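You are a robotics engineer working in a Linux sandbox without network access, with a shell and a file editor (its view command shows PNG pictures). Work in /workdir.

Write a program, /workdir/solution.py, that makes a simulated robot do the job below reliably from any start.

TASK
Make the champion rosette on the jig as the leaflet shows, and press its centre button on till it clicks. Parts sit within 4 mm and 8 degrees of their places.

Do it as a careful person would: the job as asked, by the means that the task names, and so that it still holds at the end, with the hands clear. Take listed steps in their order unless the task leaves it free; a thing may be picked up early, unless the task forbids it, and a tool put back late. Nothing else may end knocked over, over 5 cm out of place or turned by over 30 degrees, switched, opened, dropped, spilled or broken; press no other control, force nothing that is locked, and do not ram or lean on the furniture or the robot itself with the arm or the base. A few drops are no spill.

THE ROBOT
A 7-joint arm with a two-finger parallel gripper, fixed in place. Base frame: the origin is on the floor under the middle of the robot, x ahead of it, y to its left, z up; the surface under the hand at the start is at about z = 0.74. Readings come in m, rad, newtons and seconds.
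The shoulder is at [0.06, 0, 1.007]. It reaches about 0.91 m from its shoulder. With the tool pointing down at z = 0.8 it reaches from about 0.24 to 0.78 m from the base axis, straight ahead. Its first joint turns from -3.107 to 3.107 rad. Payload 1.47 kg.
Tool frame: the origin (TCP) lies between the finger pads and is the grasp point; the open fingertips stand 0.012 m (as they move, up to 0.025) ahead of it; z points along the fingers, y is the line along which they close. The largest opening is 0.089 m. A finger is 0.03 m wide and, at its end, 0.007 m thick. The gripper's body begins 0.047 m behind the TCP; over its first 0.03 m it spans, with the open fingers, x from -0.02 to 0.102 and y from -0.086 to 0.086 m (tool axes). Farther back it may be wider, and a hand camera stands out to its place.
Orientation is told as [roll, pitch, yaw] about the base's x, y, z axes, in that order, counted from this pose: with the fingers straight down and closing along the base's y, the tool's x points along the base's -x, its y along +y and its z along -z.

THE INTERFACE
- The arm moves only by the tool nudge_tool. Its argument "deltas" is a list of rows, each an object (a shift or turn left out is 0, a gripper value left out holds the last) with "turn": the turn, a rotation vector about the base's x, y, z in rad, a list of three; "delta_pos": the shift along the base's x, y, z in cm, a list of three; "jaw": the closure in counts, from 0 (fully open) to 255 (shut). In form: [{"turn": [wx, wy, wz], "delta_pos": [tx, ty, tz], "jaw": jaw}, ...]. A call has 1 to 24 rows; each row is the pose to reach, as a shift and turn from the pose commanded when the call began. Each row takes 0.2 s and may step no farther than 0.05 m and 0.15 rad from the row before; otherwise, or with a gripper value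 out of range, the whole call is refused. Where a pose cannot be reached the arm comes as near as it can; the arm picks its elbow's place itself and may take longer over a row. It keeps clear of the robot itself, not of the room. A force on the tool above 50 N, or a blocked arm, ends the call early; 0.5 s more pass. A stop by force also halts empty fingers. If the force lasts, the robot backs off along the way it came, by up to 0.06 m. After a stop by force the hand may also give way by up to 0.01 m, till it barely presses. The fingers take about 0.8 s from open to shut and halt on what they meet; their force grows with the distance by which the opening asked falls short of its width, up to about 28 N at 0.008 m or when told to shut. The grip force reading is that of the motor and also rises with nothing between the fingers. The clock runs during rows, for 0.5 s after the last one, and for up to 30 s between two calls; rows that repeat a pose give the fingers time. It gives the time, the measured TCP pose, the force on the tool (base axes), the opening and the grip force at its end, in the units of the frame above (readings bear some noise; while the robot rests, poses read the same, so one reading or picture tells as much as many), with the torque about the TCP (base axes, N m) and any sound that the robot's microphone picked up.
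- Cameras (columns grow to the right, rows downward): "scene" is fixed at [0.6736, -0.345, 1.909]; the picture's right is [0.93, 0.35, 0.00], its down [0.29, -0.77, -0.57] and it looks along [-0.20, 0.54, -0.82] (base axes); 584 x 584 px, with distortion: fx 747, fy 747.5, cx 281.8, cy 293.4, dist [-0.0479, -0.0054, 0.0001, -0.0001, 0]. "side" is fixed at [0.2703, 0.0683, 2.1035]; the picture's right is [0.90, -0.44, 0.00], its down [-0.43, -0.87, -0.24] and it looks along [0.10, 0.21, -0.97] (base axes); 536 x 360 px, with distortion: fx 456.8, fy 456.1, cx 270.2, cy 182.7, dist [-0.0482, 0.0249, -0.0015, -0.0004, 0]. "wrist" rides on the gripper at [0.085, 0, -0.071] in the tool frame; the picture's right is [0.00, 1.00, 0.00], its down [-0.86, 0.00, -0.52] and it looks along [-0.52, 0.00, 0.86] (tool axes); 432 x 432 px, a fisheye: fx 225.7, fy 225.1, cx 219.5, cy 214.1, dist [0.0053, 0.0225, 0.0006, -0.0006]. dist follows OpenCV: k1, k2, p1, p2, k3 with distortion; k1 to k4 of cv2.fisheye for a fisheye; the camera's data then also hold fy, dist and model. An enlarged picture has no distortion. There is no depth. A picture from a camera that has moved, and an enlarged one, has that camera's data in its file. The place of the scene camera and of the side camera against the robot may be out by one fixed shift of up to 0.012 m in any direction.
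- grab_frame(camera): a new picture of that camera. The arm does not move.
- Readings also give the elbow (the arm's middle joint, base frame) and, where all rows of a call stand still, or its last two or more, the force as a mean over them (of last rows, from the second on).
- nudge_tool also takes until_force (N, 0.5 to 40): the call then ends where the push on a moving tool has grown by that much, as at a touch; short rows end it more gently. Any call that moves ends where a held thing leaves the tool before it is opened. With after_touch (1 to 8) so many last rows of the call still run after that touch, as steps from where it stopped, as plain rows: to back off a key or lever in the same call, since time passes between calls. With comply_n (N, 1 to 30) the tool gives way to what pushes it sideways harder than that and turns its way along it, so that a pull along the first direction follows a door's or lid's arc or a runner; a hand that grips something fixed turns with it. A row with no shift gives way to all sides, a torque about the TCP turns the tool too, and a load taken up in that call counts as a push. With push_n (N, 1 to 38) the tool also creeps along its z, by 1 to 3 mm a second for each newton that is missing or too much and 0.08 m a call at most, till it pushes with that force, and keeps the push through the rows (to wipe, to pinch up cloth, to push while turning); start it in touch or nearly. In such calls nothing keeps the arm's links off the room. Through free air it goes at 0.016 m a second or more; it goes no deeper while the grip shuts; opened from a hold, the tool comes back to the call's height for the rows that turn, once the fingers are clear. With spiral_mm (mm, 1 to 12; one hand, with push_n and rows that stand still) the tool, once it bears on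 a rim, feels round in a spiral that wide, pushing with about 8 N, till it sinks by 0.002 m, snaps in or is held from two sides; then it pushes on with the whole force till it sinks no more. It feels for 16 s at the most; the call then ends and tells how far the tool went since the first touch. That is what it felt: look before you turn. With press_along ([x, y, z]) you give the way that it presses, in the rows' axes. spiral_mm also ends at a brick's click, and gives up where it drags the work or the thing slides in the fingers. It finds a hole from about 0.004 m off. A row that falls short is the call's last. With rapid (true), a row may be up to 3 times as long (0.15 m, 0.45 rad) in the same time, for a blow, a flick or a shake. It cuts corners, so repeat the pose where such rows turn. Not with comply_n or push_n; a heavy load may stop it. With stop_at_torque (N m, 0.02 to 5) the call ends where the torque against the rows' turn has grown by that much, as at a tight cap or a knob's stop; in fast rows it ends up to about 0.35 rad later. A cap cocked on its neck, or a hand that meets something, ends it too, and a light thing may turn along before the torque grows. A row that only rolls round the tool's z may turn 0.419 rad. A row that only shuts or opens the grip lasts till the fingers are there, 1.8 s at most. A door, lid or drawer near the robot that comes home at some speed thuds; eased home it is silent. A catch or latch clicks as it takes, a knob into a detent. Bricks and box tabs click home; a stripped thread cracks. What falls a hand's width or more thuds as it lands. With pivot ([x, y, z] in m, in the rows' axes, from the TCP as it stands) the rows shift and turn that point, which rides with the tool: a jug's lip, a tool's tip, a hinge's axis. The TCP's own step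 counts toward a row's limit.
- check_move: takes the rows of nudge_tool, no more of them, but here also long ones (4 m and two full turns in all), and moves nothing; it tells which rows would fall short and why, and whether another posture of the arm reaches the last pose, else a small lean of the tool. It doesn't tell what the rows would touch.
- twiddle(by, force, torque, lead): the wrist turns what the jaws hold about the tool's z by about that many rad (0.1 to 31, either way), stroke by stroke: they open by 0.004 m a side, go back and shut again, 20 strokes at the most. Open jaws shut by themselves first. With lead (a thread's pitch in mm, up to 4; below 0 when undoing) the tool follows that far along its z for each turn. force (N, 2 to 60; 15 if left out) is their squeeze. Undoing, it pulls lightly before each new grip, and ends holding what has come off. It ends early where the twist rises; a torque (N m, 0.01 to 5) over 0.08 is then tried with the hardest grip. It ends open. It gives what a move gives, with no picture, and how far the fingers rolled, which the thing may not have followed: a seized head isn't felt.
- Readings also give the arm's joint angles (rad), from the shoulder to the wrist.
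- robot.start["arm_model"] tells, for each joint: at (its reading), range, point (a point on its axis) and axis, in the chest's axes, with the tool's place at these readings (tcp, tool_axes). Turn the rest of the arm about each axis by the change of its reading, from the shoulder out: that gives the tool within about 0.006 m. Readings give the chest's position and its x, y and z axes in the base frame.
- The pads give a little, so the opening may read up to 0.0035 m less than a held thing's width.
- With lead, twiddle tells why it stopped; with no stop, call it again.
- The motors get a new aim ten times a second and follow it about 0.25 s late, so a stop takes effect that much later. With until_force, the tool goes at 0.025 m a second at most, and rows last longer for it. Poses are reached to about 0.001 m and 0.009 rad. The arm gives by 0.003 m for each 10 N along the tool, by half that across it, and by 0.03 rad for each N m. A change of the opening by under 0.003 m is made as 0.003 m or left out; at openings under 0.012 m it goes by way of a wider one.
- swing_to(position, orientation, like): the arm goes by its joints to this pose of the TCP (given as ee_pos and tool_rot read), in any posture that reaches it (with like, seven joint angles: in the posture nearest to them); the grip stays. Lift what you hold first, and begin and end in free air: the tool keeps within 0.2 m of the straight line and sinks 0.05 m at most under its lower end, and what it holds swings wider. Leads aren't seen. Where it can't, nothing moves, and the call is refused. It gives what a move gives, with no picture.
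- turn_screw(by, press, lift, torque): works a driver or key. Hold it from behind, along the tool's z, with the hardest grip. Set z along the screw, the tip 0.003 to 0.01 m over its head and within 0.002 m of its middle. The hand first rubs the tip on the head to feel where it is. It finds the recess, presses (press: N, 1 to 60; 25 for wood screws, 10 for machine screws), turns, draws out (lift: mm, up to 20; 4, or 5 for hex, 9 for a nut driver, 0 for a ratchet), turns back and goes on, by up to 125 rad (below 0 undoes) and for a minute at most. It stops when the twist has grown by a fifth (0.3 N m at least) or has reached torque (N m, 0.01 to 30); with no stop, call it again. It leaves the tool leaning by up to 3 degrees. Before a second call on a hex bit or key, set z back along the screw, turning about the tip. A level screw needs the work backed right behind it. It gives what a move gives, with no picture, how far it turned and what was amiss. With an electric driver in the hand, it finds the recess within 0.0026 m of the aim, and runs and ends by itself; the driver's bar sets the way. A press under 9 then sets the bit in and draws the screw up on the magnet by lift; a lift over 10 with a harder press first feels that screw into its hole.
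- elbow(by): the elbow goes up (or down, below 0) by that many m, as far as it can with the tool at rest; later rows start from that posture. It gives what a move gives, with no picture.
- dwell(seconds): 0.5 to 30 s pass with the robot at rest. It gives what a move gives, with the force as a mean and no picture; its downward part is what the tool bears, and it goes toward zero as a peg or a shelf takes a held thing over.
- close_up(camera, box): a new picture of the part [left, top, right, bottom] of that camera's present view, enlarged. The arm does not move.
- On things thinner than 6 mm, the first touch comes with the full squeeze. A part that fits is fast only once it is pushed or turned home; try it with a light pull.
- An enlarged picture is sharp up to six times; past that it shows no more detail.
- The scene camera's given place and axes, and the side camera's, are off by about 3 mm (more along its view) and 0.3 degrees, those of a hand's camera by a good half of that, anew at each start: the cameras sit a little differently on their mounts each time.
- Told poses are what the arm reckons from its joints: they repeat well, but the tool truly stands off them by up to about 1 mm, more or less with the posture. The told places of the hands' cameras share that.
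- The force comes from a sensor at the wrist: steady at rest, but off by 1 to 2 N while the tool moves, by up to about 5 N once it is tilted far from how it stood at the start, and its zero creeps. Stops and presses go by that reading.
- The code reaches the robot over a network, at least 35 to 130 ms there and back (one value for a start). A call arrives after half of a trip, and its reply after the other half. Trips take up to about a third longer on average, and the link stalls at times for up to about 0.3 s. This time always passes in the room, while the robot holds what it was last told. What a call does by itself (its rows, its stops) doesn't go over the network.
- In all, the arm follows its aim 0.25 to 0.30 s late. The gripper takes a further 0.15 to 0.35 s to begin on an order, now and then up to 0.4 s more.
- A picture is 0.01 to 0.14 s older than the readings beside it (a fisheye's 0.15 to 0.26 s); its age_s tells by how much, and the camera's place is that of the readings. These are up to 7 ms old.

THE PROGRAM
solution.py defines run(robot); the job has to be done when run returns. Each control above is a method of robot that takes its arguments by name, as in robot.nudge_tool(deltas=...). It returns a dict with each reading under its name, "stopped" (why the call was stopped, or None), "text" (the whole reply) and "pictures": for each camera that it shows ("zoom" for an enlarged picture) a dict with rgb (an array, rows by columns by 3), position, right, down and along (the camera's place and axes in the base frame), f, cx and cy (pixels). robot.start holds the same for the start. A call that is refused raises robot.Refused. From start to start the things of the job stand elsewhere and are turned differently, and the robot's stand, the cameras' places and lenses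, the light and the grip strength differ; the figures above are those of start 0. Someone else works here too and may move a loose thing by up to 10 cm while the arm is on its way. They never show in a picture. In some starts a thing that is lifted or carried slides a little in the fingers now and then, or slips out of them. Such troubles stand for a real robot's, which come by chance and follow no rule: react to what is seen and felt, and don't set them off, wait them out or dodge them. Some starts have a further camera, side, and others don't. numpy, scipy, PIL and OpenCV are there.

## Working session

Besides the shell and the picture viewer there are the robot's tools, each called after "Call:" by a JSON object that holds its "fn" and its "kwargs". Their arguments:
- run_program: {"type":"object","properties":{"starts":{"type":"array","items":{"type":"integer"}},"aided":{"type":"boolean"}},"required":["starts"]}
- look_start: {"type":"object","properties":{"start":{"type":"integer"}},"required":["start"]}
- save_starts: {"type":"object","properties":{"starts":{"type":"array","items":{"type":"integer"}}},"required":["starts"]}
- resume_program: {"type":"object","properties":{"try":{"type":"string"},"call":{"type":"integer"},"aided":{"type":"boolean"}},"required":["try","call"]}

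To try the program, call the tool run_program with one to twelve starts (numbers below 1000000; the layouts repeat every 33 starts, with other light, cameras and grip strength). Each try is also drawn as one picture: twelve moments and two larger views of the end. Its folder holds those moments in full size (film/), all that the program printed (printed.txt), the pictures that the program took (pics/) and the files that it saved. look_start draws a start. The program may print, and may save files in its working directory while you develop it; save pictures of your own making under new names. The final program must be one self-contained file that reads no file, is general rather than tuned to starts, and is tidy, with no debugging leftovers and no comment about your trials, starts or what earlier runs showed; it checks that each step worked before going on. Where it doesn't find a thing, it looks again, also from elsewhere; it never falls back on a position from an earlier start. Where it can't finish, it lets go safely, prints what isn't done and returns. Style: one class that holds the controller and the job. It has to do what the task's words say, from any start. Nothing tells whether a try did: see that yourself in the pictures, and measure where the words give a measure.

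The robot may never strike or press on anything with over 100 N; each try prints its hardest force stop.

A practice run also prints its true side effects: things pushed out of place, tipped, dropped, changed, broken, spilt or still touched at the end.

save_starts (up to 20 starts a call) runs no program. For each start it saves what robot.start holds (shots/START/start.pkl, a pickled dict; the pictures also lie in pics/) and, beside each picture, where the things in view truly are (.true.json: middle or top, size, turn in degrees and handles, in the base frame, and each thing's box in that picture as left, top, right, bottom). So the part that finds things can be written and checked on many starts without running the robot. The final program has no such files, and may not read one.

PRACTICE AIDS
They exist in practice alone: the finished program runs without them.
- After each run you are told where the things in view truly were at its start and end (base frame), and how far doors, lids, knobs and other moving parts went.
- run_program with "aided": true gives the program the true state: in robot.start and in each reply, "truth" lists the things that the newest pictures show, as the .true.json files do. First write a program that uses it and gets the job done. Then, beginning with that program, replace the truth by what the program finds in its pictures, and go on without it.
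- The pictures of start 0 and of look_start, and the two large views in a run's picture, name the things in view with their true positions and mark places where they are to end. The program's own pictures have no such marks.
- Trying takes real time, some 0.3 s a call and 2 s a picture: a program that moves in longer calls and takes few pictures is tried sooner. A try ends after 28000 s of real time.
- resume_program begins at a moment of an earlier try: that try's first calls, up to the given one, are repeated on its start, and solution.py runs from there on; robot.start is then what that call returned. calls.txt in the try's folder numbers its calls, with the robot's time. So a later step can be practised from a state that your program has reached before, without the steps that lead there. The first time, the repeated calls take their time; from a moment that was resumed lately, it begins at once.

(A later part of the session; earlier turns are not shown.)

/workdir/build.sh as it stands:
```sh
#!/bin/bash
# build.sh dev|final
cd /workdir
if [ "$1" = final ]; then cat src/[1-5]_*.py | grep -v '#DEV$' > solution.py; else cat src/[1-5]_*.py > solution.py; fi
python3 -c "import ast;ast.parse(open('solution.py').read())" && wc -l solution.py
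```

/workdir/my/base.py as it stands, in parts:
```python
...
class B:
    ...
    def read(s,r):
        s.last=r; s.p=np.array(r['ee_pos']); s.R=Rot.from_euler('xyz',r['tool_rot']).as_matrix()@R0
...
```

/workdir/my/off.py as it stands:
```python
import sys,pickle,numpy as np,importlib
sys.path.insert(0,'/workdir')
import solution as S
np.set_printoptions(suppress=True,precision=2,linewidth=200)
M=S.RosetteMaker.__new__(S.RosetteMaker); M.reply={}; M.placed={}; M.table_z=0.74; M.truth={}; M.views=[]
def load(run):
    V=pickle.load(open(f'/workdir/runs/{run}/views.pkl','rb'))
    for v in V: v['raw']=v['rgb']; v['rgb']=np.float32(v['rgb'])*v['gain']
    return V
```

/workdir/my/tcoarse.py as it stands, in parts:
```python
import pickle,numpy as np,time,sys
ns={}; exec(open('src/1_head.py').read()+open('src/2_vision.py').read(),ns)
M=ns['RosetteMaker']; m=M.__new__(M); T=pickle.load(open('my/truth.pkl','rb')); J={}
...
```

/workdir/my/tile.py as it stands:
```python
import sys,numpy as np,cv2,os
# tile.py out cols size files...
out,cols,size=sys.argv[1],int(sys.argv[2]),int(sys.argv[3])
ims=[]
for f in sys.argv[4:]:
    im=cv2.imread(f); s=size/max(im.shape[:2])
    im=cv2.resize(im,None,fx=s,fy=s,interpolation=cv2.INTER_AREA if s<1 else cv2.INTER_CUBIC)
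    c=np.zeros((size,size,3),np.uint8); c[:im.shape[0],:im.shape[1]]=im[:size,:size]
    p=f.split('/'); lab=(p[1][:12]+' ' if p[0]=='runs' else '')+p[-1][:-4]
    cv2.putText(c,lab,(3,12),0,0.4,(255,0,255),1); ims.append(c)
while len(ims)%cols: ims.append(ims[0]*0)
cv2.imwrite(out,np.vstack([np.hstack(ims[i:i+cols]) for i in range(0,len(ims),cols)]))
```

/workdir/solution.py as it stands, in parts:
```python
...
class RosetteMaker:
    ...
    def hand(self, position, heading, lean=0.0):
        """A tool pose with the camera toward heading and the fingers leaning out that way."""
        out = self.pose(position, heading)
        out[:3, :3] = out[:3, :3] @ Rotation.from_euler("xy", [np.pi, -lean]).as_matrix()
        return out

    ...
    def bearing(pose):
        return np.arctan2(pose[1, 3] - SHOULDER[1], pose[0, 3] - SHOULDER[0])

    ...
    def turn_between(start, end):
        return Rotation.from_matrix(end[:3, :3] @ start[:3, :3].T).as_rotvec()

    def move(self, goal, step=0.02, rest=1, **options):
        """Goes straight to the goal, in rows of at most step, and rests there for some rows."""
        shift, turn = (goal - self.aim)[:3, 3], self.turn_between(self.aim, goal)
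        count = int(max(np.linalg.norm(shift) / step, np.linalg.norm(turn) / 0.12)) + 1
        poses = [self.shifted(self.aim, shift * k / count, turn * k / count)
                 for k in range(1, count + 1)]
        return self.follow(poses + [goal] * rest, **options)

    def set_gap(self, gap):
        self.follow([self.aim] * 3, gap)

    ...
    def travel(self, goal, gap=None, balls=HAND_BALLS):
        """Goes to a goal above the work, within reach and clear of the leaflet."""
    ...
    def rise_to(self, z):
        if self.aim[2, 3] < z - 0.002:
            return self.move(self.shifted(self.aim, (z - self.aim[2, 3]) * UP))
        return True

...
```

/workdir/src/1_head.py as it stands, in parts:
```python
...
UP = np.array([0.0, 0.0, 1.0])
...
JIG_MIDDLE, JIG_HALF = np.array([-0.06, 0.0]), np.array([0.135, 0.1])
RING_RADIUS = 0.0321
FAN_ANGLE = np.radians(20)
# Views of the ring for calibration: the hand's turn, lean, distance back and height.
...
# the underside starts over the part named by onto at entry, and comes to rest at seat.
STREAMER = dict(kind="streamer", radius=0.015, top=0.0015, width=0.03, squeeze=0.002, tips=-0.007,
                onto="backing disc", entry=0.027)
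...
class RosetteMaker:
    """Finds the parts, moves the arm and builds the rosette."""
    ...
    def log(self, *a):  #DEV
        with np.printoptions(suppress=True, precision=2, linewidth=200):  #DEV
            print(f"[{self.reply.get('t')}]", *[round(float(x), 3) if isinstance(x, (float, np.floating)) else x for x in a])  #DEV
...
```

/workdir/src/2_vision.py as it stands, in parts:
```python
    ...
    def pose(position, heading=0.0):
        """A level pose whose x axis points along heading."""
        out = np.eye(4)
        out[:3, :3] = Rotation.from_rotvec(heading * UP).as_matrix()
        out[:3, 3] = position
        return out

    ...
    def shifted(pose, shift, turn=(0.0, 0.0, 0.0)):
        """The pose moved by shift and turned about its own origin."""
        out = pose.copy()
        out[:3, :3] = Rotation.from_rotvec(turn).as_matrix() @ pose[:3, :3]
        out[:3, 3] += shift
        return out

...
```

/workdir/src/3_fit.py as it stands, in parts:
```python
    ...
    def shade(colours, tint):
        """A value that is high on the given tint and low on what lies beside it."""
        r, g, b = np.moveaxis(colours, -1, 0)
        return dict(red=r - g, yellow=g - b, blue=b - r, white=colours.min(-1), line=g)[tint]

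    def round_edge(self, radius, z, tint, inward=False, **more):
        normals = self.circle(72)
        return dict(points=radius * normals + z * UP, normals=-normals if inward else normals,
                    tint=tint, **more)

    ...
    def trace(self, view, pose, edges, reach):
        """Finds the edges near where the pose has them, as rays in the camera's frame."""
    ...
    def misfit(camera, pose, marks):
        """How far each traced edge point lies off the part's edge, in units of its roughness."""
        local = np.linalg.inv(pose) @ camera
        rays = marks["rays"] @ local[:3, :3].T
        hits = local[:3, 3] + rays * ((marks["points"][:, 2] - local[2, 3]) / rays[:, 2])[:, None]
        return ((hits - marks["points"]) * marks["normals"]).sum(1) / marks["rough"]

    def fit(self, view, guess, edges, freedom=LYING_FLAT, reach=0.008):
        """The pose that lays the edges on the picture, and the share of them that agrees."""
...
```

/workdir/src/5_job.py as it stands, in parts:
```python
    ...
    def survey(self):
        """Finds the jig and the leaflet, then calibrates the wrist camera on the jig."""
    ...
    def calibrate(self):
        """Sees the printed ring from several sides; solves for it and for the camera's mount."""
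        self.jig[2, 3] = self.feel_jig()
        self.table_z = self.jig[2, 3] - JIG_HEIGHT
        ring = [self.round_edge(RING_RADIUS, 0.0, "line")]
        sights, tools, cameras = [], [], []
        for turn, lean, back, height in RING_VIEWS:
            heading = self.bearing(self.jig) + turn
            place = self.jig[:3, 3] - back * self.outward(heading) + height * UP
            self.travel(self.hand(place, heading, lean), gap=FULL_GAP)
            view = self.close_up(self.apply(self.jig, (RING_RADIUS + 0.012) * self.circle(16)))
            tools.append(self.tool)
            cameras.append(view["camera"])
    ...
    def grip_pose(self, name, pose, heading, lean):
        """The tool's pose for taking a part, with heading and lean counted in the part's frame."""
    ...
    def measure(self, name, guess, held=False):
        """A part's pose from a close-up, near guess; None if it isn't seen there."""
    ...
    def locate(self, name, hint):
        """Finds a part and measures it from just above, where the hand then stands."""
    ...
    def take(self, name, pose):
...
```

```bash
cd /workdir; cat runs/007_start3/printed.txt | sed "s/{'centre': //; s/'yaw': //; s/'tilt': //; s/'foot_top_z': //" | cut -c1-220 | head -110
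```

```text
[0.0] jig 0.9
[3.9] jig wrist 0.862
[3.9] leaflet 0.838 [ 6.24 -7.01  0.    0.    0.    2.5 ]
[3.9] leaflet 0.892 [ 0. -0.  0.  0.  0. -0.]
[3.9] leaflet 0.209 [ 3.65 -6.16  0.    0.    0.    7.5 ]
[33.1] calib 7 [ 85.08  -0.   -70.84  -0.72   0.5   -0.55] [-0.6  -0.4   2.76 -0.02 -0.19 -0.05] rms 0.337 jig [396.39 395.47 755.8 ]
[33.1] fan 0.871 [ 0.06 -0.07 -0.06 -0.   -0.02 -0.22] 44.775
[33.1] backing disc spotted scene 1.0
[36.7]  near 0.956 [ 0.  -1.5  0. ]
[36.7]   measure backing disc  1.0 [ 0.25 -0.52  0.07  0.01 -0.    0.  ] 1.0 [ 0.12  0.29  0.63  0.55 -0.04  0.  ] [0.295, 0.634, 0.755], -139.0, 0, [0.74, 0.77]}
[43.1]  gap 7.9 21.9 [0.1, -0.2, 0.1] lean 0.009
[43.1]   measure backing disc held 0.929 [ 0.16  0.11 -0.02  0.   -0.    0.  ] 0.929 [ 0.04  0.12 -0.24  1.   -0.42  0.  ] [0.296, 0.634, 0.755], -139.0, 0, [0.74, 0.77]}
[49.5]   measure backing disc held 0.929 [-0.13 -0.08 -0.01  0.    0.   -0.  ] 0.929 [ 0.04  0.14 -0.2   1.02 -0.2   0.  ] [0.395, 0.396, 0.775], -163.0, 0, [0.76, 0.79]}
[50.6]   line (0, 0) [ 0.36  0.31 -0.  ]
[51.7]   line (0, 0) [-0.84 -0.59 -0.  ]
[52.7]   line (0, 0) [ 0.66  0.31 -0.  ]
[53.7]   line (0, 0) [-0.64  0.41 -0.  ]
[55.5]   at True [-0.26  0.42  1.04  0.24 -0.21  0.24] [-0.1, -0.2, 0.1]
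[56.9]   end False [-0.31  0.51  0.24  0.24 -0.21  0.24] [-0.1, -0.2, 0.5]
[56.9]   measure backing disc held 0.81 [ 0.1   0.14 -0.03 -0.   -0.   -0.  ] 0.786 [-0.06 -0.24 -0.05 -0.62  0.13  0.  ] [0.396, 0.397, 0.768], -163.0, 0, [0.753, 0.783]}
[60.1]   measure backing disc  0.949 [-0.37  0.66 -0.01  0.    0.   -0.  ] 0.921 [ 0.03  0.19  0.08 -0.37  0.02 -0.  ] [0.396, 0.397, 0.768], -163.0, 0, [0.753, 0.783]}
[60.1] red streamer spotted scene 0.901
[64.2]  near 0.86 [-0.14 -0.62 -0.  ]
[64.2]   measure red streamer  1.0 [-1.33 -0.28 -0.04 -0.    0.    0.02] 1.0 [-0.06 -0.   -0.56 -0.1   0.17 -0.  ] [0.135, 0.45, 0.753], -63.0, 0, [0.752, 0.753]}
[70.6]  gap 28.4 0.7 [0.1, -0.1, 0.4] lean 0.001
[70.6]   measure red streamer held 1.0 [-0.12 -0.98 -0.2   0.   -0.01 -0.47] 1.0 [-0.15 -0.   -0.99  0.48 -0.    0.01] [0.135, 0.45, 0.753], -64.0, 0, [0.752, 0.753]}
[76.3]   measure red streamer held 1.0 [ 0.07 -0.09 -0.14  0.   -0.02 -0.  ] 1.0 [-0.1  -0.01 -0.6   0.15 -0.19 -0.01] [0.334, 0.368, 0.789], -65.0, 0, [0.788, 0.789]}
[77.5]   line (0, 0) [ 0.47 -0.03 -0.  ]
[78.5]   line (0, 0) [-0.43  0.37 -0.  ]
[79.6]   line (0, 0) [-0.13  0.07 -0.  ]
[81.6]   at True [-0.19  0.23 23.93  0.12 -0.02 -0.02] [0.1, 0.0, 0.2]
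[84.8]   end True [ 0.22  0.15  8.03  0.12 -0.02 -0.02] [-0.2, -0.3, 0.2]
[84.8]   measure red streamer held 0.603 [-1.62 -0.17  0.26  0.   -0.    0.28] 1.0 [ 0.92  0.03  4.57  5.15 -4.74 -0.22] [0.333, 0.368, 0.765], -65.0, 7, [0.756, 0.774]}
[88.3]   measure red streamer  0.923 [ 0.18 -0.29 -0.09  0.   -0.   -0.35] 0.917 [-0.11 -0.   -1.46  0.44  0.24 -0.  ] [0.334, 0.368, 0.757], -65.0, 0, [0.756, 0.757]}
[88.3] yellow streamer spotted scene 0.94
[92.2]  near 0.946 [-0.84 -1.23 -0.  ]
[92.2]   measure yellow streamer  1.0 [-1.99  0.23 -0.05  0.    0.    0.13] 1.0 [-0.12  0.   -0.93  0.35  0.4   0.  ] [0.11, 0.499, 0.753], -63.0, 0, [0.752, 0.753]}
[98.6]  gap 27.2 1.4 [0.0, -0.3, 0.9] lean 0.005
[98.6]   measure yellow streamer held 1.0 [-0.06 -0.2  -0.14  0.   -0.   -0.39] 1.0 [-0.15 -0.   -0.99  0.39  0.17  0.  ] [0.11, 0.499, 0.753], -63.0, 0, [0.752, 0.753]}
[104.7]   measure yellow streamer held 0.92 [ 0.42 -0.25 -0.41  0.   -0.02 -0.22] 1.0 [-0.49  0.01 -3.18  1.82 -0.28  0.15] [0.366, 0.334, 0.786], -25.0, 0, [0.786, 0.787]}
[105.8]   line (0, 0) [-0.22  0.53 -0.  ]
[106.9]   line (0, 0) [ 0.88  0.13 -0.  ]
[107.9]   line (0, 0) [-0.62  0.13 -0.  ]
[108.9]   line (0, 0) [ 0.38 -0.17 -0.  ]
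[110.7]   at True [ 0.39  0.27 22.86  0.05  0.1  -0.29] [-0.1, -0.2, -0.2]
[113.8]   end True [-0.12 -0.3   7.96  0.05  0.1  -0.29] [-0.1, -0.2, 0.2]
[113.8]   measure yellow streamer held 0.338 [-3.3   0.46  0.08  0.   -0.    0.06] 0.655 [ 2.37  0.06 17.99 18.81 -8.24  1.71] [0.366, 0.334, 0.77], -25.0, 7, [0.759, 0.781]}
[117.0]   measure yellow streamer  0.768 [-0.4   0.28 -0.07  0.   -0.01 -0.07] 0.77 [-0.15  0.19 18.32 29.63 -1.09  0.42] [0.366, 0.334, 0.758], -25.0, 1, [0.756, 0.76]}
[117.0] blue streamer spotted scene 0.828
[120.8]  near 0.808 [ 0.1  -0.87 -0.  ]
[120.8]   measure blue streamer  1.0 [-0.7  -0.1  -0.06  0.   -0.    0.08] 1.0 [-0.08 -0.01 -0.8   0.22  0.15  0.01] [0.16, 0.401, 0.753], -63.0, 0, [0.752, 0.753]}
[127.3]  gap 28.4 0.7 [-0.1, -0.2, 0.6] lean 0.001
[127.3]   measure blue streamer held 1.0 [ 0.14  0.06 -0.13  0.   -0.   -0.15] 1.0 [-0.1  -0.01 -0.68  0.39  0.01  0.  ] [0.159, 0.401, 0.753], -63.0, 0, [0.752, 0.754]}
[133.1]   measure blue streamer held 0.148 [-5.59  8.75  0.01  0.    0.    4.26] 0.11 [ 0.77  0.22  5.05 14.78 -7.23  1.64] [0.159, 0.402, 0.753], -63.0, 0, [0.752, 0.753]}
[133.1]   measure blue streamer  0.125 [ 7.52  1.4   0.    0.   -0.   -0.02] 0.161 [  0.15   0.71 -21.72  -2.38  16.12   1.49] [0.159, 0.402, 0.753], -63.0, 0, [0.752, 0.753]}
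[133.1] blue streamer spotted scene 0.822
[136.8]  near 0.79 [-0.71 -1.12 -0.  ]
[136.8]   measure blue streamer  1.0 [-0.41 -0.32 -0.07  0.    0.    0.06] 1.0 [-0.1  -0.01 -0.94  0.12  0.21 -0.  ] [0.159, 0.402, 0.753], -63.0, 0, [0.752, 0.753]}
[136.8] blue frill spotted scene -0.091
[136.8] blue frill spotted side 0.937
[141.3]  near 0.867 [1.5 0.  0. ]
[141.3]   measure blue frill  1.0 [-1.79 -0.92  0.02  0.   -0.    0.  ] 1.0 [ 0.28  0.2   0.39  0.22 -0.23  0.  ] [0.546, 0.293, 0.749], 93.0, 0, [0.74, 0.759]}
[148.1]  gap 15.1 16.1 [-0.3, -0.2, 0.2] lean 0.001
[148.1]   measure blue frill held 1.0 [ 0.01  0.43 -0.07  0.   -0.   -0.  ] 1.0 [-0.67 -0.42 -0.68 -0.13  0.21  0.  ] [0.546, 0.293, 0.749], 93.0, 0, [0.74, 0.759]}
[152.9]   measure blue frill held 0.993 [ 0.11  0.14 -0.05 -0.    0.   -0.  ] 1.0 [-0.65 -0.39 -0.6  -0.21  0.37 -0.  ] [0.395, 0.397, 0.798], 106.0, 0, [0.788, 0.807]}
[154.1]   line (0, 0) [ 0.4   0.47 -0.  ]
[155.2]   line (0, 0) [ 0.1  -0.73 -0.  ]
[156.2]   line (0, 0) [ 0.4   0.47 -0.  ]
[157.2]   line (0, 0) [ 0.2  -0.63 -0.  ]
[159.0]   at True [ 0.52 -0.82 19.8   0.03  0.28 -0.28] [0.0, -0.2, 0.1]
[163.5]   end False [ 0.28  0.27 -1.7   0.03  0.28 -0.28] [0.0, -0.5, 1.1]
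[163.5]   measure blue frill held 0.583 [-0.24 -0.26 -0.02 -0.    0.   -0.  ] 0.569 [-0.25 -0.16 -0.19 -0.17  0.28  0.  ] [0.396, 0.397, 0.768], 106.0, 0, [0.758, 0.778]}
[167.2]   measure blue frill  0.875 [ 0.28 -0.28 -0.04  0.   -0.    0.  ] 0.875 [-0.17 -0.05 -0.63  0.52 -0.63 -0.  ] [0.396, 0.396, 0.768], 106.0, 0, [0.759, 0.778]}
[167.2] red frill spotted scene 0.951
[170.0]  near 0.916 [ 0.  -1.5  0. ]
[170.0]   measure red frill  0.988 [-0.59 -1.98 -0.08  0.01 -0.01  0.  ] 0.988 [-0.37 -0.16 -0.8   0.39 -0.39 -0.  ] [0.413, 0.17, 0.748], 170.0, 0, [0.74, 0.755]}
[176.7]  gap 23.6 16.7 [-0.1, -0.3, 0.1] lean 0.009
[176.7]   measure red frill held 0.932 [-0.47  0.11 -0.13  0.01 -0.01 -0.  ] 0.952 [-0.48 -0.17 -0.56  0.38 -0.16  0.  ] [0.413, 0.17, 0.748], 170.0, 0, [0.74, 0.755]}
[182.2]   measure red frill held 0.897 [-0.29 -0.19 -0.1   0.   -0.    0.  ] 0.897 [-0.61 -0.29 -0.65  0.02  0.04 -0.  ] [0.396, 0.397, 0.791], -171.0, 0, [0.783, 0.799]}
[183.4]   line (0, 0) [ 0.27  0.16 -0.  ]
[184.4]   line (0, 0) [ 0.17 -0.04 -0.  ]
[185.9]   at False [ 0.17  0.09 13.68  0.09 -0.05 -0.28] [-0.1, -0.4, 0.6]
[187.0]   measure red frill held 0.925 [-0.05  0.25 -0.09  0.01 -0.   -0.  ] 0.925 [-0.51 -0.2  -0.54  0.2   0.08 -0.  ] [0.396, 0.397, 0.788], -171.0, 0, [0.781, 0.796]}
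[188.2]   line (0.6, 0) [ 0.12 -0.04 -0.  ]
[190.2]   at False [ 0.54  0.62 13.79  0.1  -0.05 -0.28] [-0.2, -0.2, 0.4]
[191.2]   measure red frill held 0.952 [-0.  -0.1 -0.1  0.  -0.  -0. ] 0.945 [-0.75 -0.33 -0.76  0.05  0.27 -0.  ] [0.397, 0.397, 0.788], -171.0, 0, [0.781, 0.796]}
[192.4]   line (-0.6, 0) [-0.56  0.01 -0.  ]
[193.4]   line (-0.6, 0) [ 0.64 -0.19 -0.  ]
[194.4]   line (-0.6, 0) [ 0.64 -0.09 -0.  ]
[195.5]   line (-0.6, 0) [-0.46 -0.09 -0.  ]
[197.3]   at True [-0.24 -1.12 11.99  0.1  -0.05 -0.28] [0.0, -0.5, 0.1]
[200.5]   end True [-0.3  -0.28 -2.31  0.08  0.   -0.28] [-0.8, -1.4, 3.8]
[200.5]   measure red frill held 0.966 [-0.08 -0.2   0.03 -0.    0.   -0.  ] 0.966 [-0.1  -0.06 -0.04 -0.2   0.26 -0.  ] [0.396, 0.396, 0.77], -171.0, 0, [0.762, 0.777]}
[203.8]   measure red frill  1.0 [ 0.9   0.19 -0.12  0.   -0.01 -0.  ] 1.0 [-0.87 -0.43 -1.56  0.05 -0.13  0.  ] [0.396, 0.396, 0.77], -171.0, 0, [0.762, 0.777]}
[203.8] yellow frill spotted scene 0.819
[207.5]  near 0.962 [-1.5 -3.   0. ]
[207.5]   measure yellow frill  0.978 [-0.08 -1.22 -0.13  0.   -0.01  0.  ] 0.973 [-0.53 -0.1  -0.91  0.25 -0.23  0.  ] [0.582, 0.097, 0.746], 148.0, 0, [0.74, 0.752]}
[213.9]  gap 31.7 21.5 [0.2, -0.2, 0.5] lean 0.011
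[213.9]   measure yellow frill held 0.909 [-0.25  0.01 -0.22  0.   -0.01 -0.  ] 0.916 [-1.06 -0.19 -1.07  0.01  0.21  0.  ] [0.582, 0.097, 0.746], 148.0, 0, [0.74, 0.752]}
[217.3] EXTRA {'stopped': 'stopped in row 6: the held thing left the tool; the commanded pose is now the measured one'}
[226.8]   measure yellow frill held 0.183 [-6.34 -1.59  0.05  0.    0.    0.  ] 0.222 [ 4.99  1.1   4.4   1.73 -5.28 -0.  ] [0.552, 0.194, 0.746], 178.0, 0, [0.74, 0.752]}
[226.8]   measure yellow frill  0.151 [ 5.02  0.66  0.01  0.    0.   -0.  ] 0.218 [-10.28  -4.18 -10.75 -25.25   8.44   0.  ] [0.552, 0.194, 0.746], 178.0, 0, [0.74, 0.752]}
[226.8] yellow frill spotted scene 0.852
[230.0]  near 0.946 [-1.5 -4.5  0. ]
[230.0]   measure yellow frill  0.989 [-0.54 -0.03 -0.16  0.01 -0.01  0.  ] 0.989 [-0.67 -0.29 -1.16  0.21 -0.12 -0.  ] [0.552, 0.194, 0.746], 178.0, 0, [0.74, 0.752]}
[230.0] centre button spotted scene 0.615
[232.6]  near 0.638 [-3. -3.  0.]
[232.6]   measure centre button  1.0 [ 0.55 -0.68 -0.01  0.   -0.01  0.  ] 1.0 [ 0.11  0.05  0.1   0.17 -0.23  0.  ] [0.694, 0.253, 0.747], -12.0, 0, [0.74, 0.753]}
[239.7]  gap 41.2 16.4 [0.3, -0.3, 0.3] lean 0.006
[239.7]   measure centre button held 1.0 [ 0.05  0.05 -0.16 -0.   -0.02 -0.  ] 1.0 [-0.43  0.24 -0.5  -0.   -0.17 -0.  ] [0.693, 0.253, 0.747], -12.0, 0, [0.74, 0.754]}
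```

View /workdir/runs/007_start3/film.png

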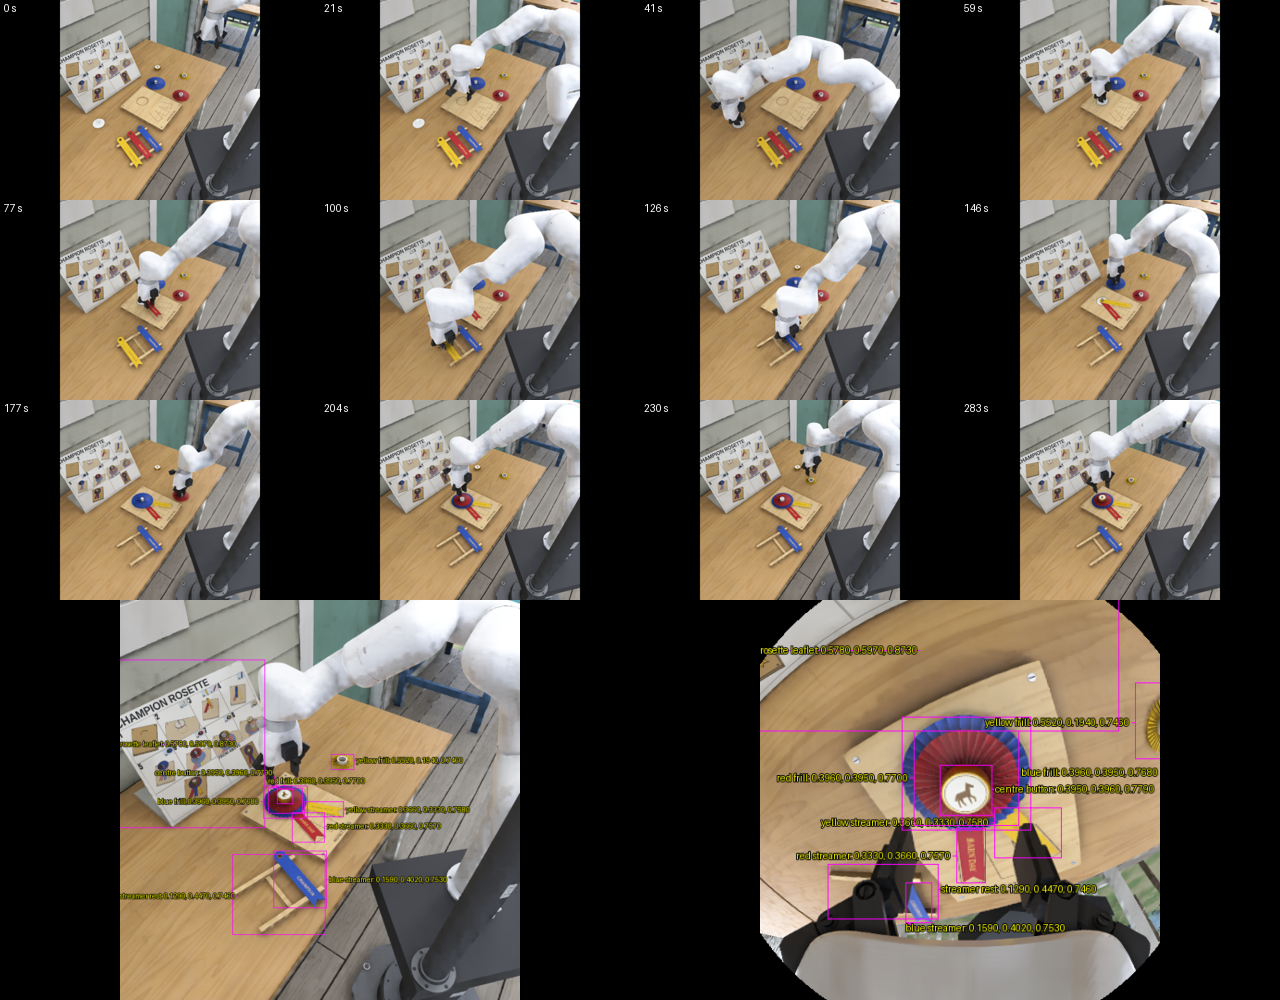

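```bash
cd /workdir
cd runs/007_start29/pics; ls *zoom.png; python3 ../../../my/tile.py /workdir/my/t.png 4 432 *zoom.png ../../007_start3/pics/0[0-2]?_zoom.png; head -c 1500 ../../007_start3/calls.txt
```

```text
012_zoom.png
014_zoom.png
017_zoom.png
019_zoom.png
022_zoom.png
024_zoom.png
026_zoom.png
1 0.1 s grab_frame
2 0.2 s grab_frame
3 3.9 s swing_to
4 4.0 s grab_frame
5 9.1 s nudge_tool
6 10.3 s nudge_tool
7 13.1 s nudge_tool
8 14.3 s nudge_tool
9 16.1 s nudge_tool
10 16.2 s close_up
11 17.9 s nudge_tool
12 18.0 s close_up
13 21.2 s nudge_tool
14 21.3 s close_up
15 24.6 s nudge_tool
16 24.7 s close_up
17 28.0 s nudge_tool
18 28.1 s close_up
19 31.3 s nudge_tool
20 31.4 s close_up
21 33.1 s nudge_tool
22 33.1 s close_up
23 33.3 s close_up
24 33.4 s grab_frame
25 36.7 s nudge_tool
26 36.8 s grab_frame
27 36.9 s close_up
28 38.2 s nudge_tool
29 41.2 s nudge_tool
30 43.1 s nudge_tool
31 43.1 s close_up
32 44.6 s nudge_tool
33 47.0 s nudge_tool
34 49.5 s nudge_tool
35 49.6 s close_up
36 50.6 s nudge_tool
37 51.7 s nudge_tool
38 52.7 s nudge_tool
39 53.7 s nudge_tool
40 55.5 s nudge_tool
41 56.9 s nudge_tool
42 57.0 s close_up
43 58.7 s nudge_tool
44 60.1 s nudge_tool
45 60.2 s close_up
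46 60.4 s grab_frame
47 64.2 s nudge_tool
48 64.3 s grab_frame
49 64.7 s close_up
50 66.0 s nudge_tool
51 69.0 s nudge_tool
52 70.6 s nudge_tool
53 70.7 s close_up
54 72.2 s nudge_tool
55 74.6 s nudge_tool
56 76.3 s nudge_tool
57 76.4 s close_up
58 77.5 s nudge_tool
59 78.5 s nudge_tool
60 79.6 s nudge_tool
61 81.6 s nudge_tool
62 84.8 s nudge_tool
63 84.9 s close_up
64 86.8 s nudge_tool
65 88.3 s nudge_tool
66 88.3 s close_up
67 88.5 s grab_frame
68 92.2 s nudge_tool
69 92.2 s grab_frame
70 92.7 s close_up
71 94.0 s nudge_tool
72 97.0 s nudge_tool
73 98.6 s nudge_tool
74 98.7 s close_up
75
```

View /workdir/my/t.png

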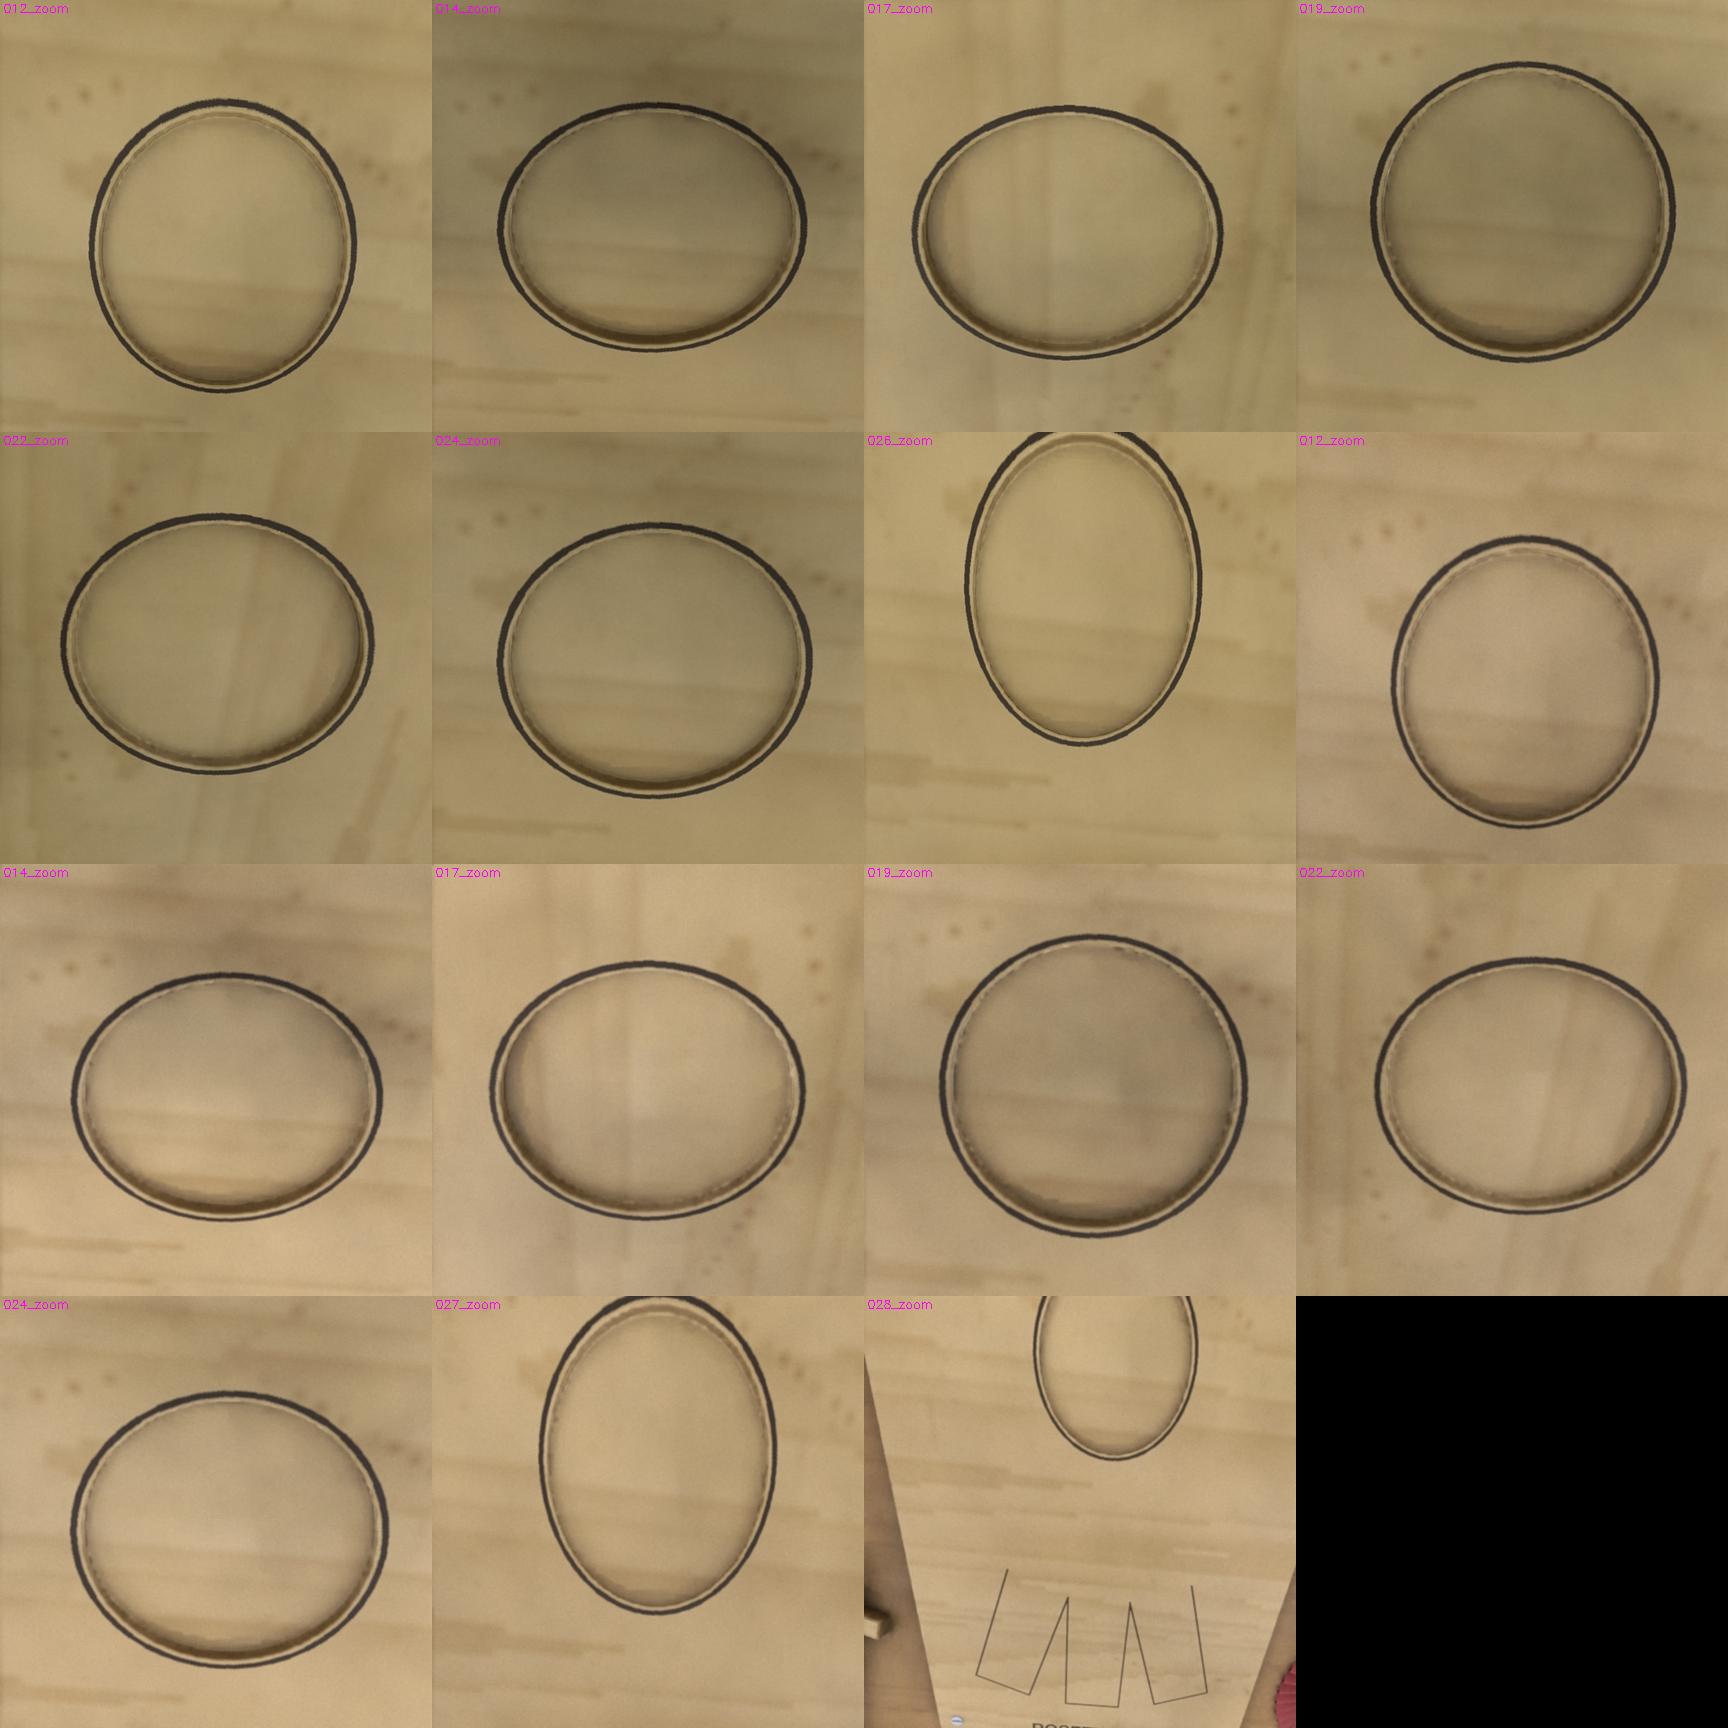

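```bash
cd /workdir && sed -i 's/white=colours.min(-1), line=g)\[tint\]/white=colours.min(-1), ink=-g, line=g)[tint]/' src/3_fit.py && ./build.sh dev && cat > my/t2.py <<'E'
from off import *
from scipy.optimize import least_squares
for run in ('007_start29','007_start3','006_start29'):
    V=[v for v in load(run) if 'gap' in v and v.get('model') is None][:7]
    jig=M.pose((.396,.396,.756),np.radians(45))
    for R0,tint in ((0.0321,'line'),(0.0328,'ink')):
        ring=[M.round_edge(R0,0,tint)]; sights=[]; sh=[]
        for v in V:
            seen,share=M.fit(v,jig,ring,(0.01,0.01,0.005,0.005,0.005,0),0.01); sh.append(share)
            sights.append((v['camera'],M.trace(v,seen,ring,0.0004)))
        def cost(q):
            e=M.shifted(np.eye(4),0.003*q[:3],0.004*q[3:6]); j=M.shifted(jig,(0.02*q[6],0.02*q[7],0.02*q[9]))
            return np.concatenate([q*.3]+[0.15*M.misfit(c@e,j,m)-q[8] for c,m in sights])
        s=least_squares(cost,np.zeros(10)); q=s.x
        print(run,tint,np.array(sh),'rms %.3f'%np.std(s.fun[10:]),q[:3]*3,np.degrees(q[3:6]*.004),q[[6,7,9]]*20,'dr %.3f'%q[8])
V=load('007_start3')
for v in V:
    if 'tool' in v and v['t']>33: print(v['t'],v['tool'][:3,3]*1e3)
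E
cd my && python3 t2.py | head -60
```

```text
935 solution.py
007_start29 line [0.69 0.69 0.68 0.72 0.74 0.69 0.69] rms 0.430 [-1.16  1.14  1.33] [0.11 0.62 0.22] [-0.94 -0.43  0.56] dr 0.059
007_start29 ink [1. 1. 1. 1. 1. 1. 1.] rms 0.307 [-0.26  0.49  1.51] [-0.04  0.26  0.23] [-0.84 -0.34  0.16] dr 0.028
007_start3 line [0.94 0.89 0.92 0.86 0.92 0.85 1.  ] rms 0.325 [-0.31 -0.86  3.23] [-0.05 -0.3  -0.07] [-0.31  0.01 -1.5 ] dr 0.045
007_start3 ink [1. 1. 1. 1. 1. 1. 1.] rms 0.246 [-0.3  -1.14  3.18] [-0.13 -0.3  -0.06] [-0.23  0.07 -1.53] dr -0.008
006_start29 line [0.67 0.74 0.74 0.71 0.72 0.67 0.72] rms 0.424 [0.44 0.61 1.99] [-0.03  0.07 -0.25] [-0.75 -0.42  0.15] dr 0.081
006_start29 ink [1. 1. 1. 1. 1. 1. 1.] rms 0.288 [0.58 0.2  2.2 ] [-0.12  0.03 -0.16] [-0.65 -0.3  -0.07] dr -0.046
33.1 [311.29 298.8  875.32]
33.1 [313.28 298.48 875.17]
36.7 [295.96 635.15 822.25]
36.7 [296.04 635.05 822.25]
43.1 [296.7  633.57 771.94]
49.5 [395.78 395.21 792.48]
56.9 [396.28 396.1  785.2 ]
60.1 [395.79 395.94 834.96]
64.2 [135.79 449.6  819.67]
64.2 [135.96 449.71 819.69]
70.6 [134.36 448.95 770.12]
76.3 [333.2  366.92 806.1 ]
84.8 [332.7  367.03 782.7 ]
88.3 [332.84 367.02 832.71]
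92.2 [112.5  499.77 819.8 ]
92.2 [112.58 499.69 819.9 ]
98.6 [109.33 498.84 770.53]
104.7 [366.56 333.05 806.47]
113.8 [365.91 333.55 788.23]
117.0 [365.73 333.37 838.  ]
120.8 [159.03 401.48 820.23]
120.8 [159.3  401.49 820.26]
127.3 [158.49 400.57 769.99]
133.1 [346.26 346.64 806.23]
133.1 [346.28 346.75 806.4 ]
136.8 [159.76 402.16 820.32]
136.8 [159.53 402.04 820.16]
141.3 [546.14 292.94 821.33]
141.3 [546.35 292.95 821.51]
148.1 [545.72 292.23 770.85]
152.9 [396.05 396.54 819.02]
163.5 [396.54 396.16 789.61]
167.2 [396.74 396.17 839.6 ]
170.0 [413.65 173.44 820.57]
170.0 [413.65 173.51 820.58]
176.7 [413.34 169.84 770.59]
182.2 [396.74 396.2  814.02]
187.0 [397.26 396.85 811.36]
191.2 [397.57 397.15 811.36]
200.5 [397.09 395.98 792.58]
203.8 [396.74 396.07 840.85]
207.5 [583.39 100.55 820.08]
207.5 [583.41 100.38 820.17]
213.9 [581.64  96.17 770.3 ]
226.8 [397.09 396.14 814.42]
226.8 [397.08 396.05 814.42]
230.0 [553.4  197.61 819.64]
230.0 [553.31 197.78 819.64]
232.6 [696.34 255.76 816.49]
232.6 [696.29 255.75 816.74]
239.7 [693.71 251.84 766.73]
246.2 [396.06 396.19 814.24]
254.2 [396.36 395.68 805.01]
257.4 [396.58 395.94 854.69]
```

```bash
cd /workdir && python3 - <<'E'
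s=open('src/1_head.py').read()
s=s.replace("RING_RADIUS = 0.0321\n","RING_RADIUS, RING_OUTER_RADIUS = 0.0321, 0.0328\n").replace("squeeze=0.002,","squeeze=0.0035,")
open('src/1_head.py','w').write(s)
s=open('src/5_job.py').read()
s=s.replace('self.round_edge(RING_RADIUS, 0.0, "line")','self.round_edge(RING_OUTER_RADIUS, 0.0, "ink")')
open('src/5_job.py','w').write(s)
E
cat > my/exp1.py <<'E'

def run(robot):
    m = RosetteMaker(robot)
    try:
        m.survey()
        base = m.hand(m.jig[:3, 3] + 0.06 * UP, m.bearing(m.jig))
        m.travel(base)
        for ax in (0, 1):
            for k in list(range(0, 12)) + list(range(10, -1, -2)):
                d = np.zeros(3); d[ax] = 0.00025 * k; d[2] = 0.002 * (k % 2)
                m.move(m.shifted(base, d))
                m.log("lat", d * 1e3, m.aim[:3, 3] * 1e3, m.tool[:3, 3] * 1e3, np.degrees(m.turn_between(m.aim, m.tool)))
        for k in range(10):
            m.move(m.shifted(base, 0.002 * (k % 2) * UP, (np.radians(0.15 * k), 0, 0)))
            m.log("rot", 0.15 * k, m.tool[:3, 3] * 1e3, np.degrees(m.turn_between(base, m.tool)))
        name = "red streamer"
        pose = m.locate(name, None)
        hold = m.take(name, pose)
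        m.rise_to(m.aim[2, 3] + 0.04)
        spot = m.jig @ m.pose((0, 0.06, 0))
        m.travel(m.shifted(spot, 0.04 * UP) @ np.linalg.inv(hold))
        m.move(m.shifted(spot, 0.008 * UP) @ np.linalg.inv(hold))
        m.set_gap(0.04)
        for lift in (0.0, 0.0, 0.0):
            m.rise_to(m.jig[2, 3] + 0.07)
            spot = m.measure(name, spot)
            grip = m.shifted(m.grip_pose(name, spot, 0, 0), 0.004 * UP)
            m.move(m.shifted(grip, 0.01 * UP), gap=0.036)
            m.move(grip, step=0.001, until_force=2)
            m.log("touch", (m.tool[2, 3] - m.jig[2, 3]) * 1e3, m.reply["wrist_force"])
            m.set_gap(0.026)
            m.log("gap", m.gap, m.reply["grasp_force"], m.reply["wrist_force"])
            m.measure(name, spot, True)
            m.rise_to(m.aim[2, 3] + 0.012)
            m.log("gap", m.gap, m.reply["grasp_force"], m.reply["wrist_force"])
            m.measure(name, m.shifted(spot, 0.012 * UP), True)
            m.move(m.shifted(m.aim, -0.01 * UP))
            m.set_gap(0.04)
        m.rise_to(m.jig[2, 3] + 0.08)
        for name, gaps in (("yellow streamer", (0.023,)), ("blue streamer", (0.023, 0.019, 0.015, 0.0))):
            pose = m.locate(name, None)
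            hold = m.take(name, pose)
            for gap in gaps:
                m.set_gap(gap)
                m.log("gap", gap, m.gap, m.reply["grasp_force"], m.reply["wrist_force"])
            m.measure(name, pose, True)
            m.set_gap(0.04)
            m.rise_to(m.aim[2, 3] + 0.05)
            m.measure(name, pose)
    finally:
        __import__("pickle").dump(m.views, open("views.pkl", "wb"))
E
./build.sh dev; cat my/exp1.py >> solution.py
cat > my/p.sh <<'E'
#!/bin/bash
cat /workdir/runs/$1/printed.txt | sed "s/{'centre': //g; s/'yaw': //g; s/'tilt': //g; s/'foot_top_z': //g; s/  */ /g" | cut -c1-${2:-200}
E
chmod +x my/p.sh
```

```text
935 solution.py
```

Call:
{"fn": "run_program", "kwargs": {"starts": [29], "aided": true}}

```text
start 29: the program ran to its end; ended at 166 s after 142 calls; force stops 0; side effects: none; picture: runs/008_start29/film.png
truly, at the start (base frame, m): backing disc middle [0.351, 0.578, 0.755], turned -126.0 degrees; red streamer middle [0.162, 0.494, 0.753], turned -23.0 degrees; yellow streamer middle [0.111, 0.516, 0.753], turned -23.0 degrees; blue streamer middle [0.213, 0.473, 0.753], turned -23.0 degrees; blue frill middle [0.542, 0.278, 0.749], turned 98.0 degrees; red frill middle [0.436, 0.115, 0.748], turned 30.0 degrees; yellow frill middle [0.664, 0.016, 0.746], turned 123.0 degrees; centre button middle [0.584, 0.139, 0.747], turned -148.0 degrees
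truly, at the end (base frame, m): backing disc middle [0.351, 0.578, 0.755], turned -126.0 degrees; red streamer middle [0.303, 0.39, 0.757], turned -45.0 degrees; yellow streamer middle [0.111, 0.517, 0.753], turned -23.0 degrees; blue streamer middle [0.213, 0.473, 0.753], turned -23.0 degrees; blue frill middle [0.542, 0.278, 0.749], turned 98.0 degrees; red frill middle [0.436, 0.115, 0.748], turned 30.0 degrees; yellow frill middle [0.664, 0.016, 0.746], turned 123.0 degrees; centre button middle [0.584, 0.139, 0.747], turned -148.0 degrees; streamer rest middle [0.16, 0.489, 0.746], turned -23.0 degrees; rosette leaflet middle [0.596, 0.578, 0.873], turned -38.0 degrees
 0.03  0.22 -0.51] {'centre': [0.303, 0.39, 0.757], 'yaw': -45.0, 'tilt': 0, 'foot_top_z': [0.756, 0.758]}
[127.3] gap 0.026 0.1 [0.1, -0.1, 0.3]
[127.3]   measure red streamer held 0.737 [ 1.1   0.55  0.09 -0.    0.01  0.  ] 0.719 [0.01 0.   0.61 0.04 0.11 0.  ] {'centre': [0.303, 0.39, 0.757], 'yaw': -45.0, 'tilt': 0, 'foot_top_z': [0.756, 0.758]}
[131.5] yellow streamer spotted scene 0.928
[135.3]  near 0.949 [-1.25  0.14 -0.  ]
[135.3]   measure yellow streamer  1.0 [-0.76 -0.01 -0.01  0.    0.01  0.12] 1.0 [-0.04  0.01 -0.39  0.02  0.3   0.  ] {'centre': [0.111, 0.516, 0.753], 'yaw': -23.0, 'tilt': 0, 'foot_top_z': [0.752, 0.753]}
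[142.2]  gap 26.9 1.3 [0.0, 0.2, 0.7] lean 0.006
[142.2]   measure yellow streamer held 1.0 [ 0.09  0.43 -0.06 -0.    0.   -0.06] 1.0 [-0.07 -0.   -0.46 -0.28  0.14 -0.01] {'centre': [0.111, 0.516, 0.753], 'yaw': -23.0, 'tilt': 0, 'foot_top_z': [0.752, 0.754]}
[143.9] gap 0.023 0.024 3.6 [-0.1, 0.3, 1.3]
[143.9]   measure yellow streamer held 1.0 [ 0.13  0.51 -0.05 -0.    0.   -0.15] 1.0 [-0.07 -0.   -0.47 -0.25  0.16 -0.  ] {'centre': [0.111, 0.516, 0.753], 'yaw': -23.0, 'tilt': 0, 'foot_top_z': [0.752, 0.753]}
[147.0]   measure yellow streamer  1.0 [ 0.01  0.6  -0.03  0.    0.   -0.14] 1.0 [-0.06  0.   -0.6   0.18  0.29  0.  ] {'centre': [0.111, 0.517, 0.753], 'yaw': -23.0, 'tilt': 0, 'foot_top_z': [0.752, 0.753]}
[147.0] blue streamer spotted scene 0.581
[150.1]  near 0.833 [ 8.58 22.11 -0.  ]
[150.1]   measure blue streamer  1.0 [-0.08  0.04 -0.03 -0.    0.01  0.19] 1.0 [ 0.04 -0.   -0.55 -0.4   0.3   0.  ] {'centre': [0.213, 0.473, 0.753], 'yaw': -23.0, 'tilt': 0, 'foot_top_z': [0.752, 0.753]}
[156.5]  gap 26.9 1.2 [0.3, 0.2, 1.1] lean 0.005
[156.5]   measure blue streamer held 1.0 [ 0.07  0.23 -0.11 -0.   -0.01  0.02] 1.0 [-0.09 -0.   -0.6  -0.41 -0.02 -0.01] {'centre': [0.213, 0.473, 0.753], 'yaw': -23.0, 'tilt': 0, 'foot_top_z': [0.752, 0.753]}
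[158.3] gap 0.023 0.024 3.5 [0.0, 0.0, 0.7]
[159.8] gap 0.019 0.022 7.9 [0.0, 0.2, 0.7]
[161.2] gap 0.015 0.02 15.0 [-0.1, -0.5, 2.8]
[162.6] gap 0.0 0.019 26.9 [-0.1, -0.4, 2.9]
[162.6]   measure blue streamer held 1.0 [0.21 0.29 0.01 0.   0.   0.03] 1.0 [0.   0.   0.02 0.06 0.17 0.  ] {'centre': [0.213, 0.473, 0.753], 'yaw': -23.0, 'tilt': 0, 'foot_top_z': [0.752, 0.753]}
[165.8]   measure blue streamer  1.0 [ 0.34  0.13 -0.03 -0.    0.01  0.05] 1.0 [-0.05  0.   -0.48  0.05  0.25  0.  ] {'centre': [0.213, 0.473, 0.753], 'yaw': -23.0, 'tilt': 0, 'foot_top_z': [0.752, 0.753]}
```

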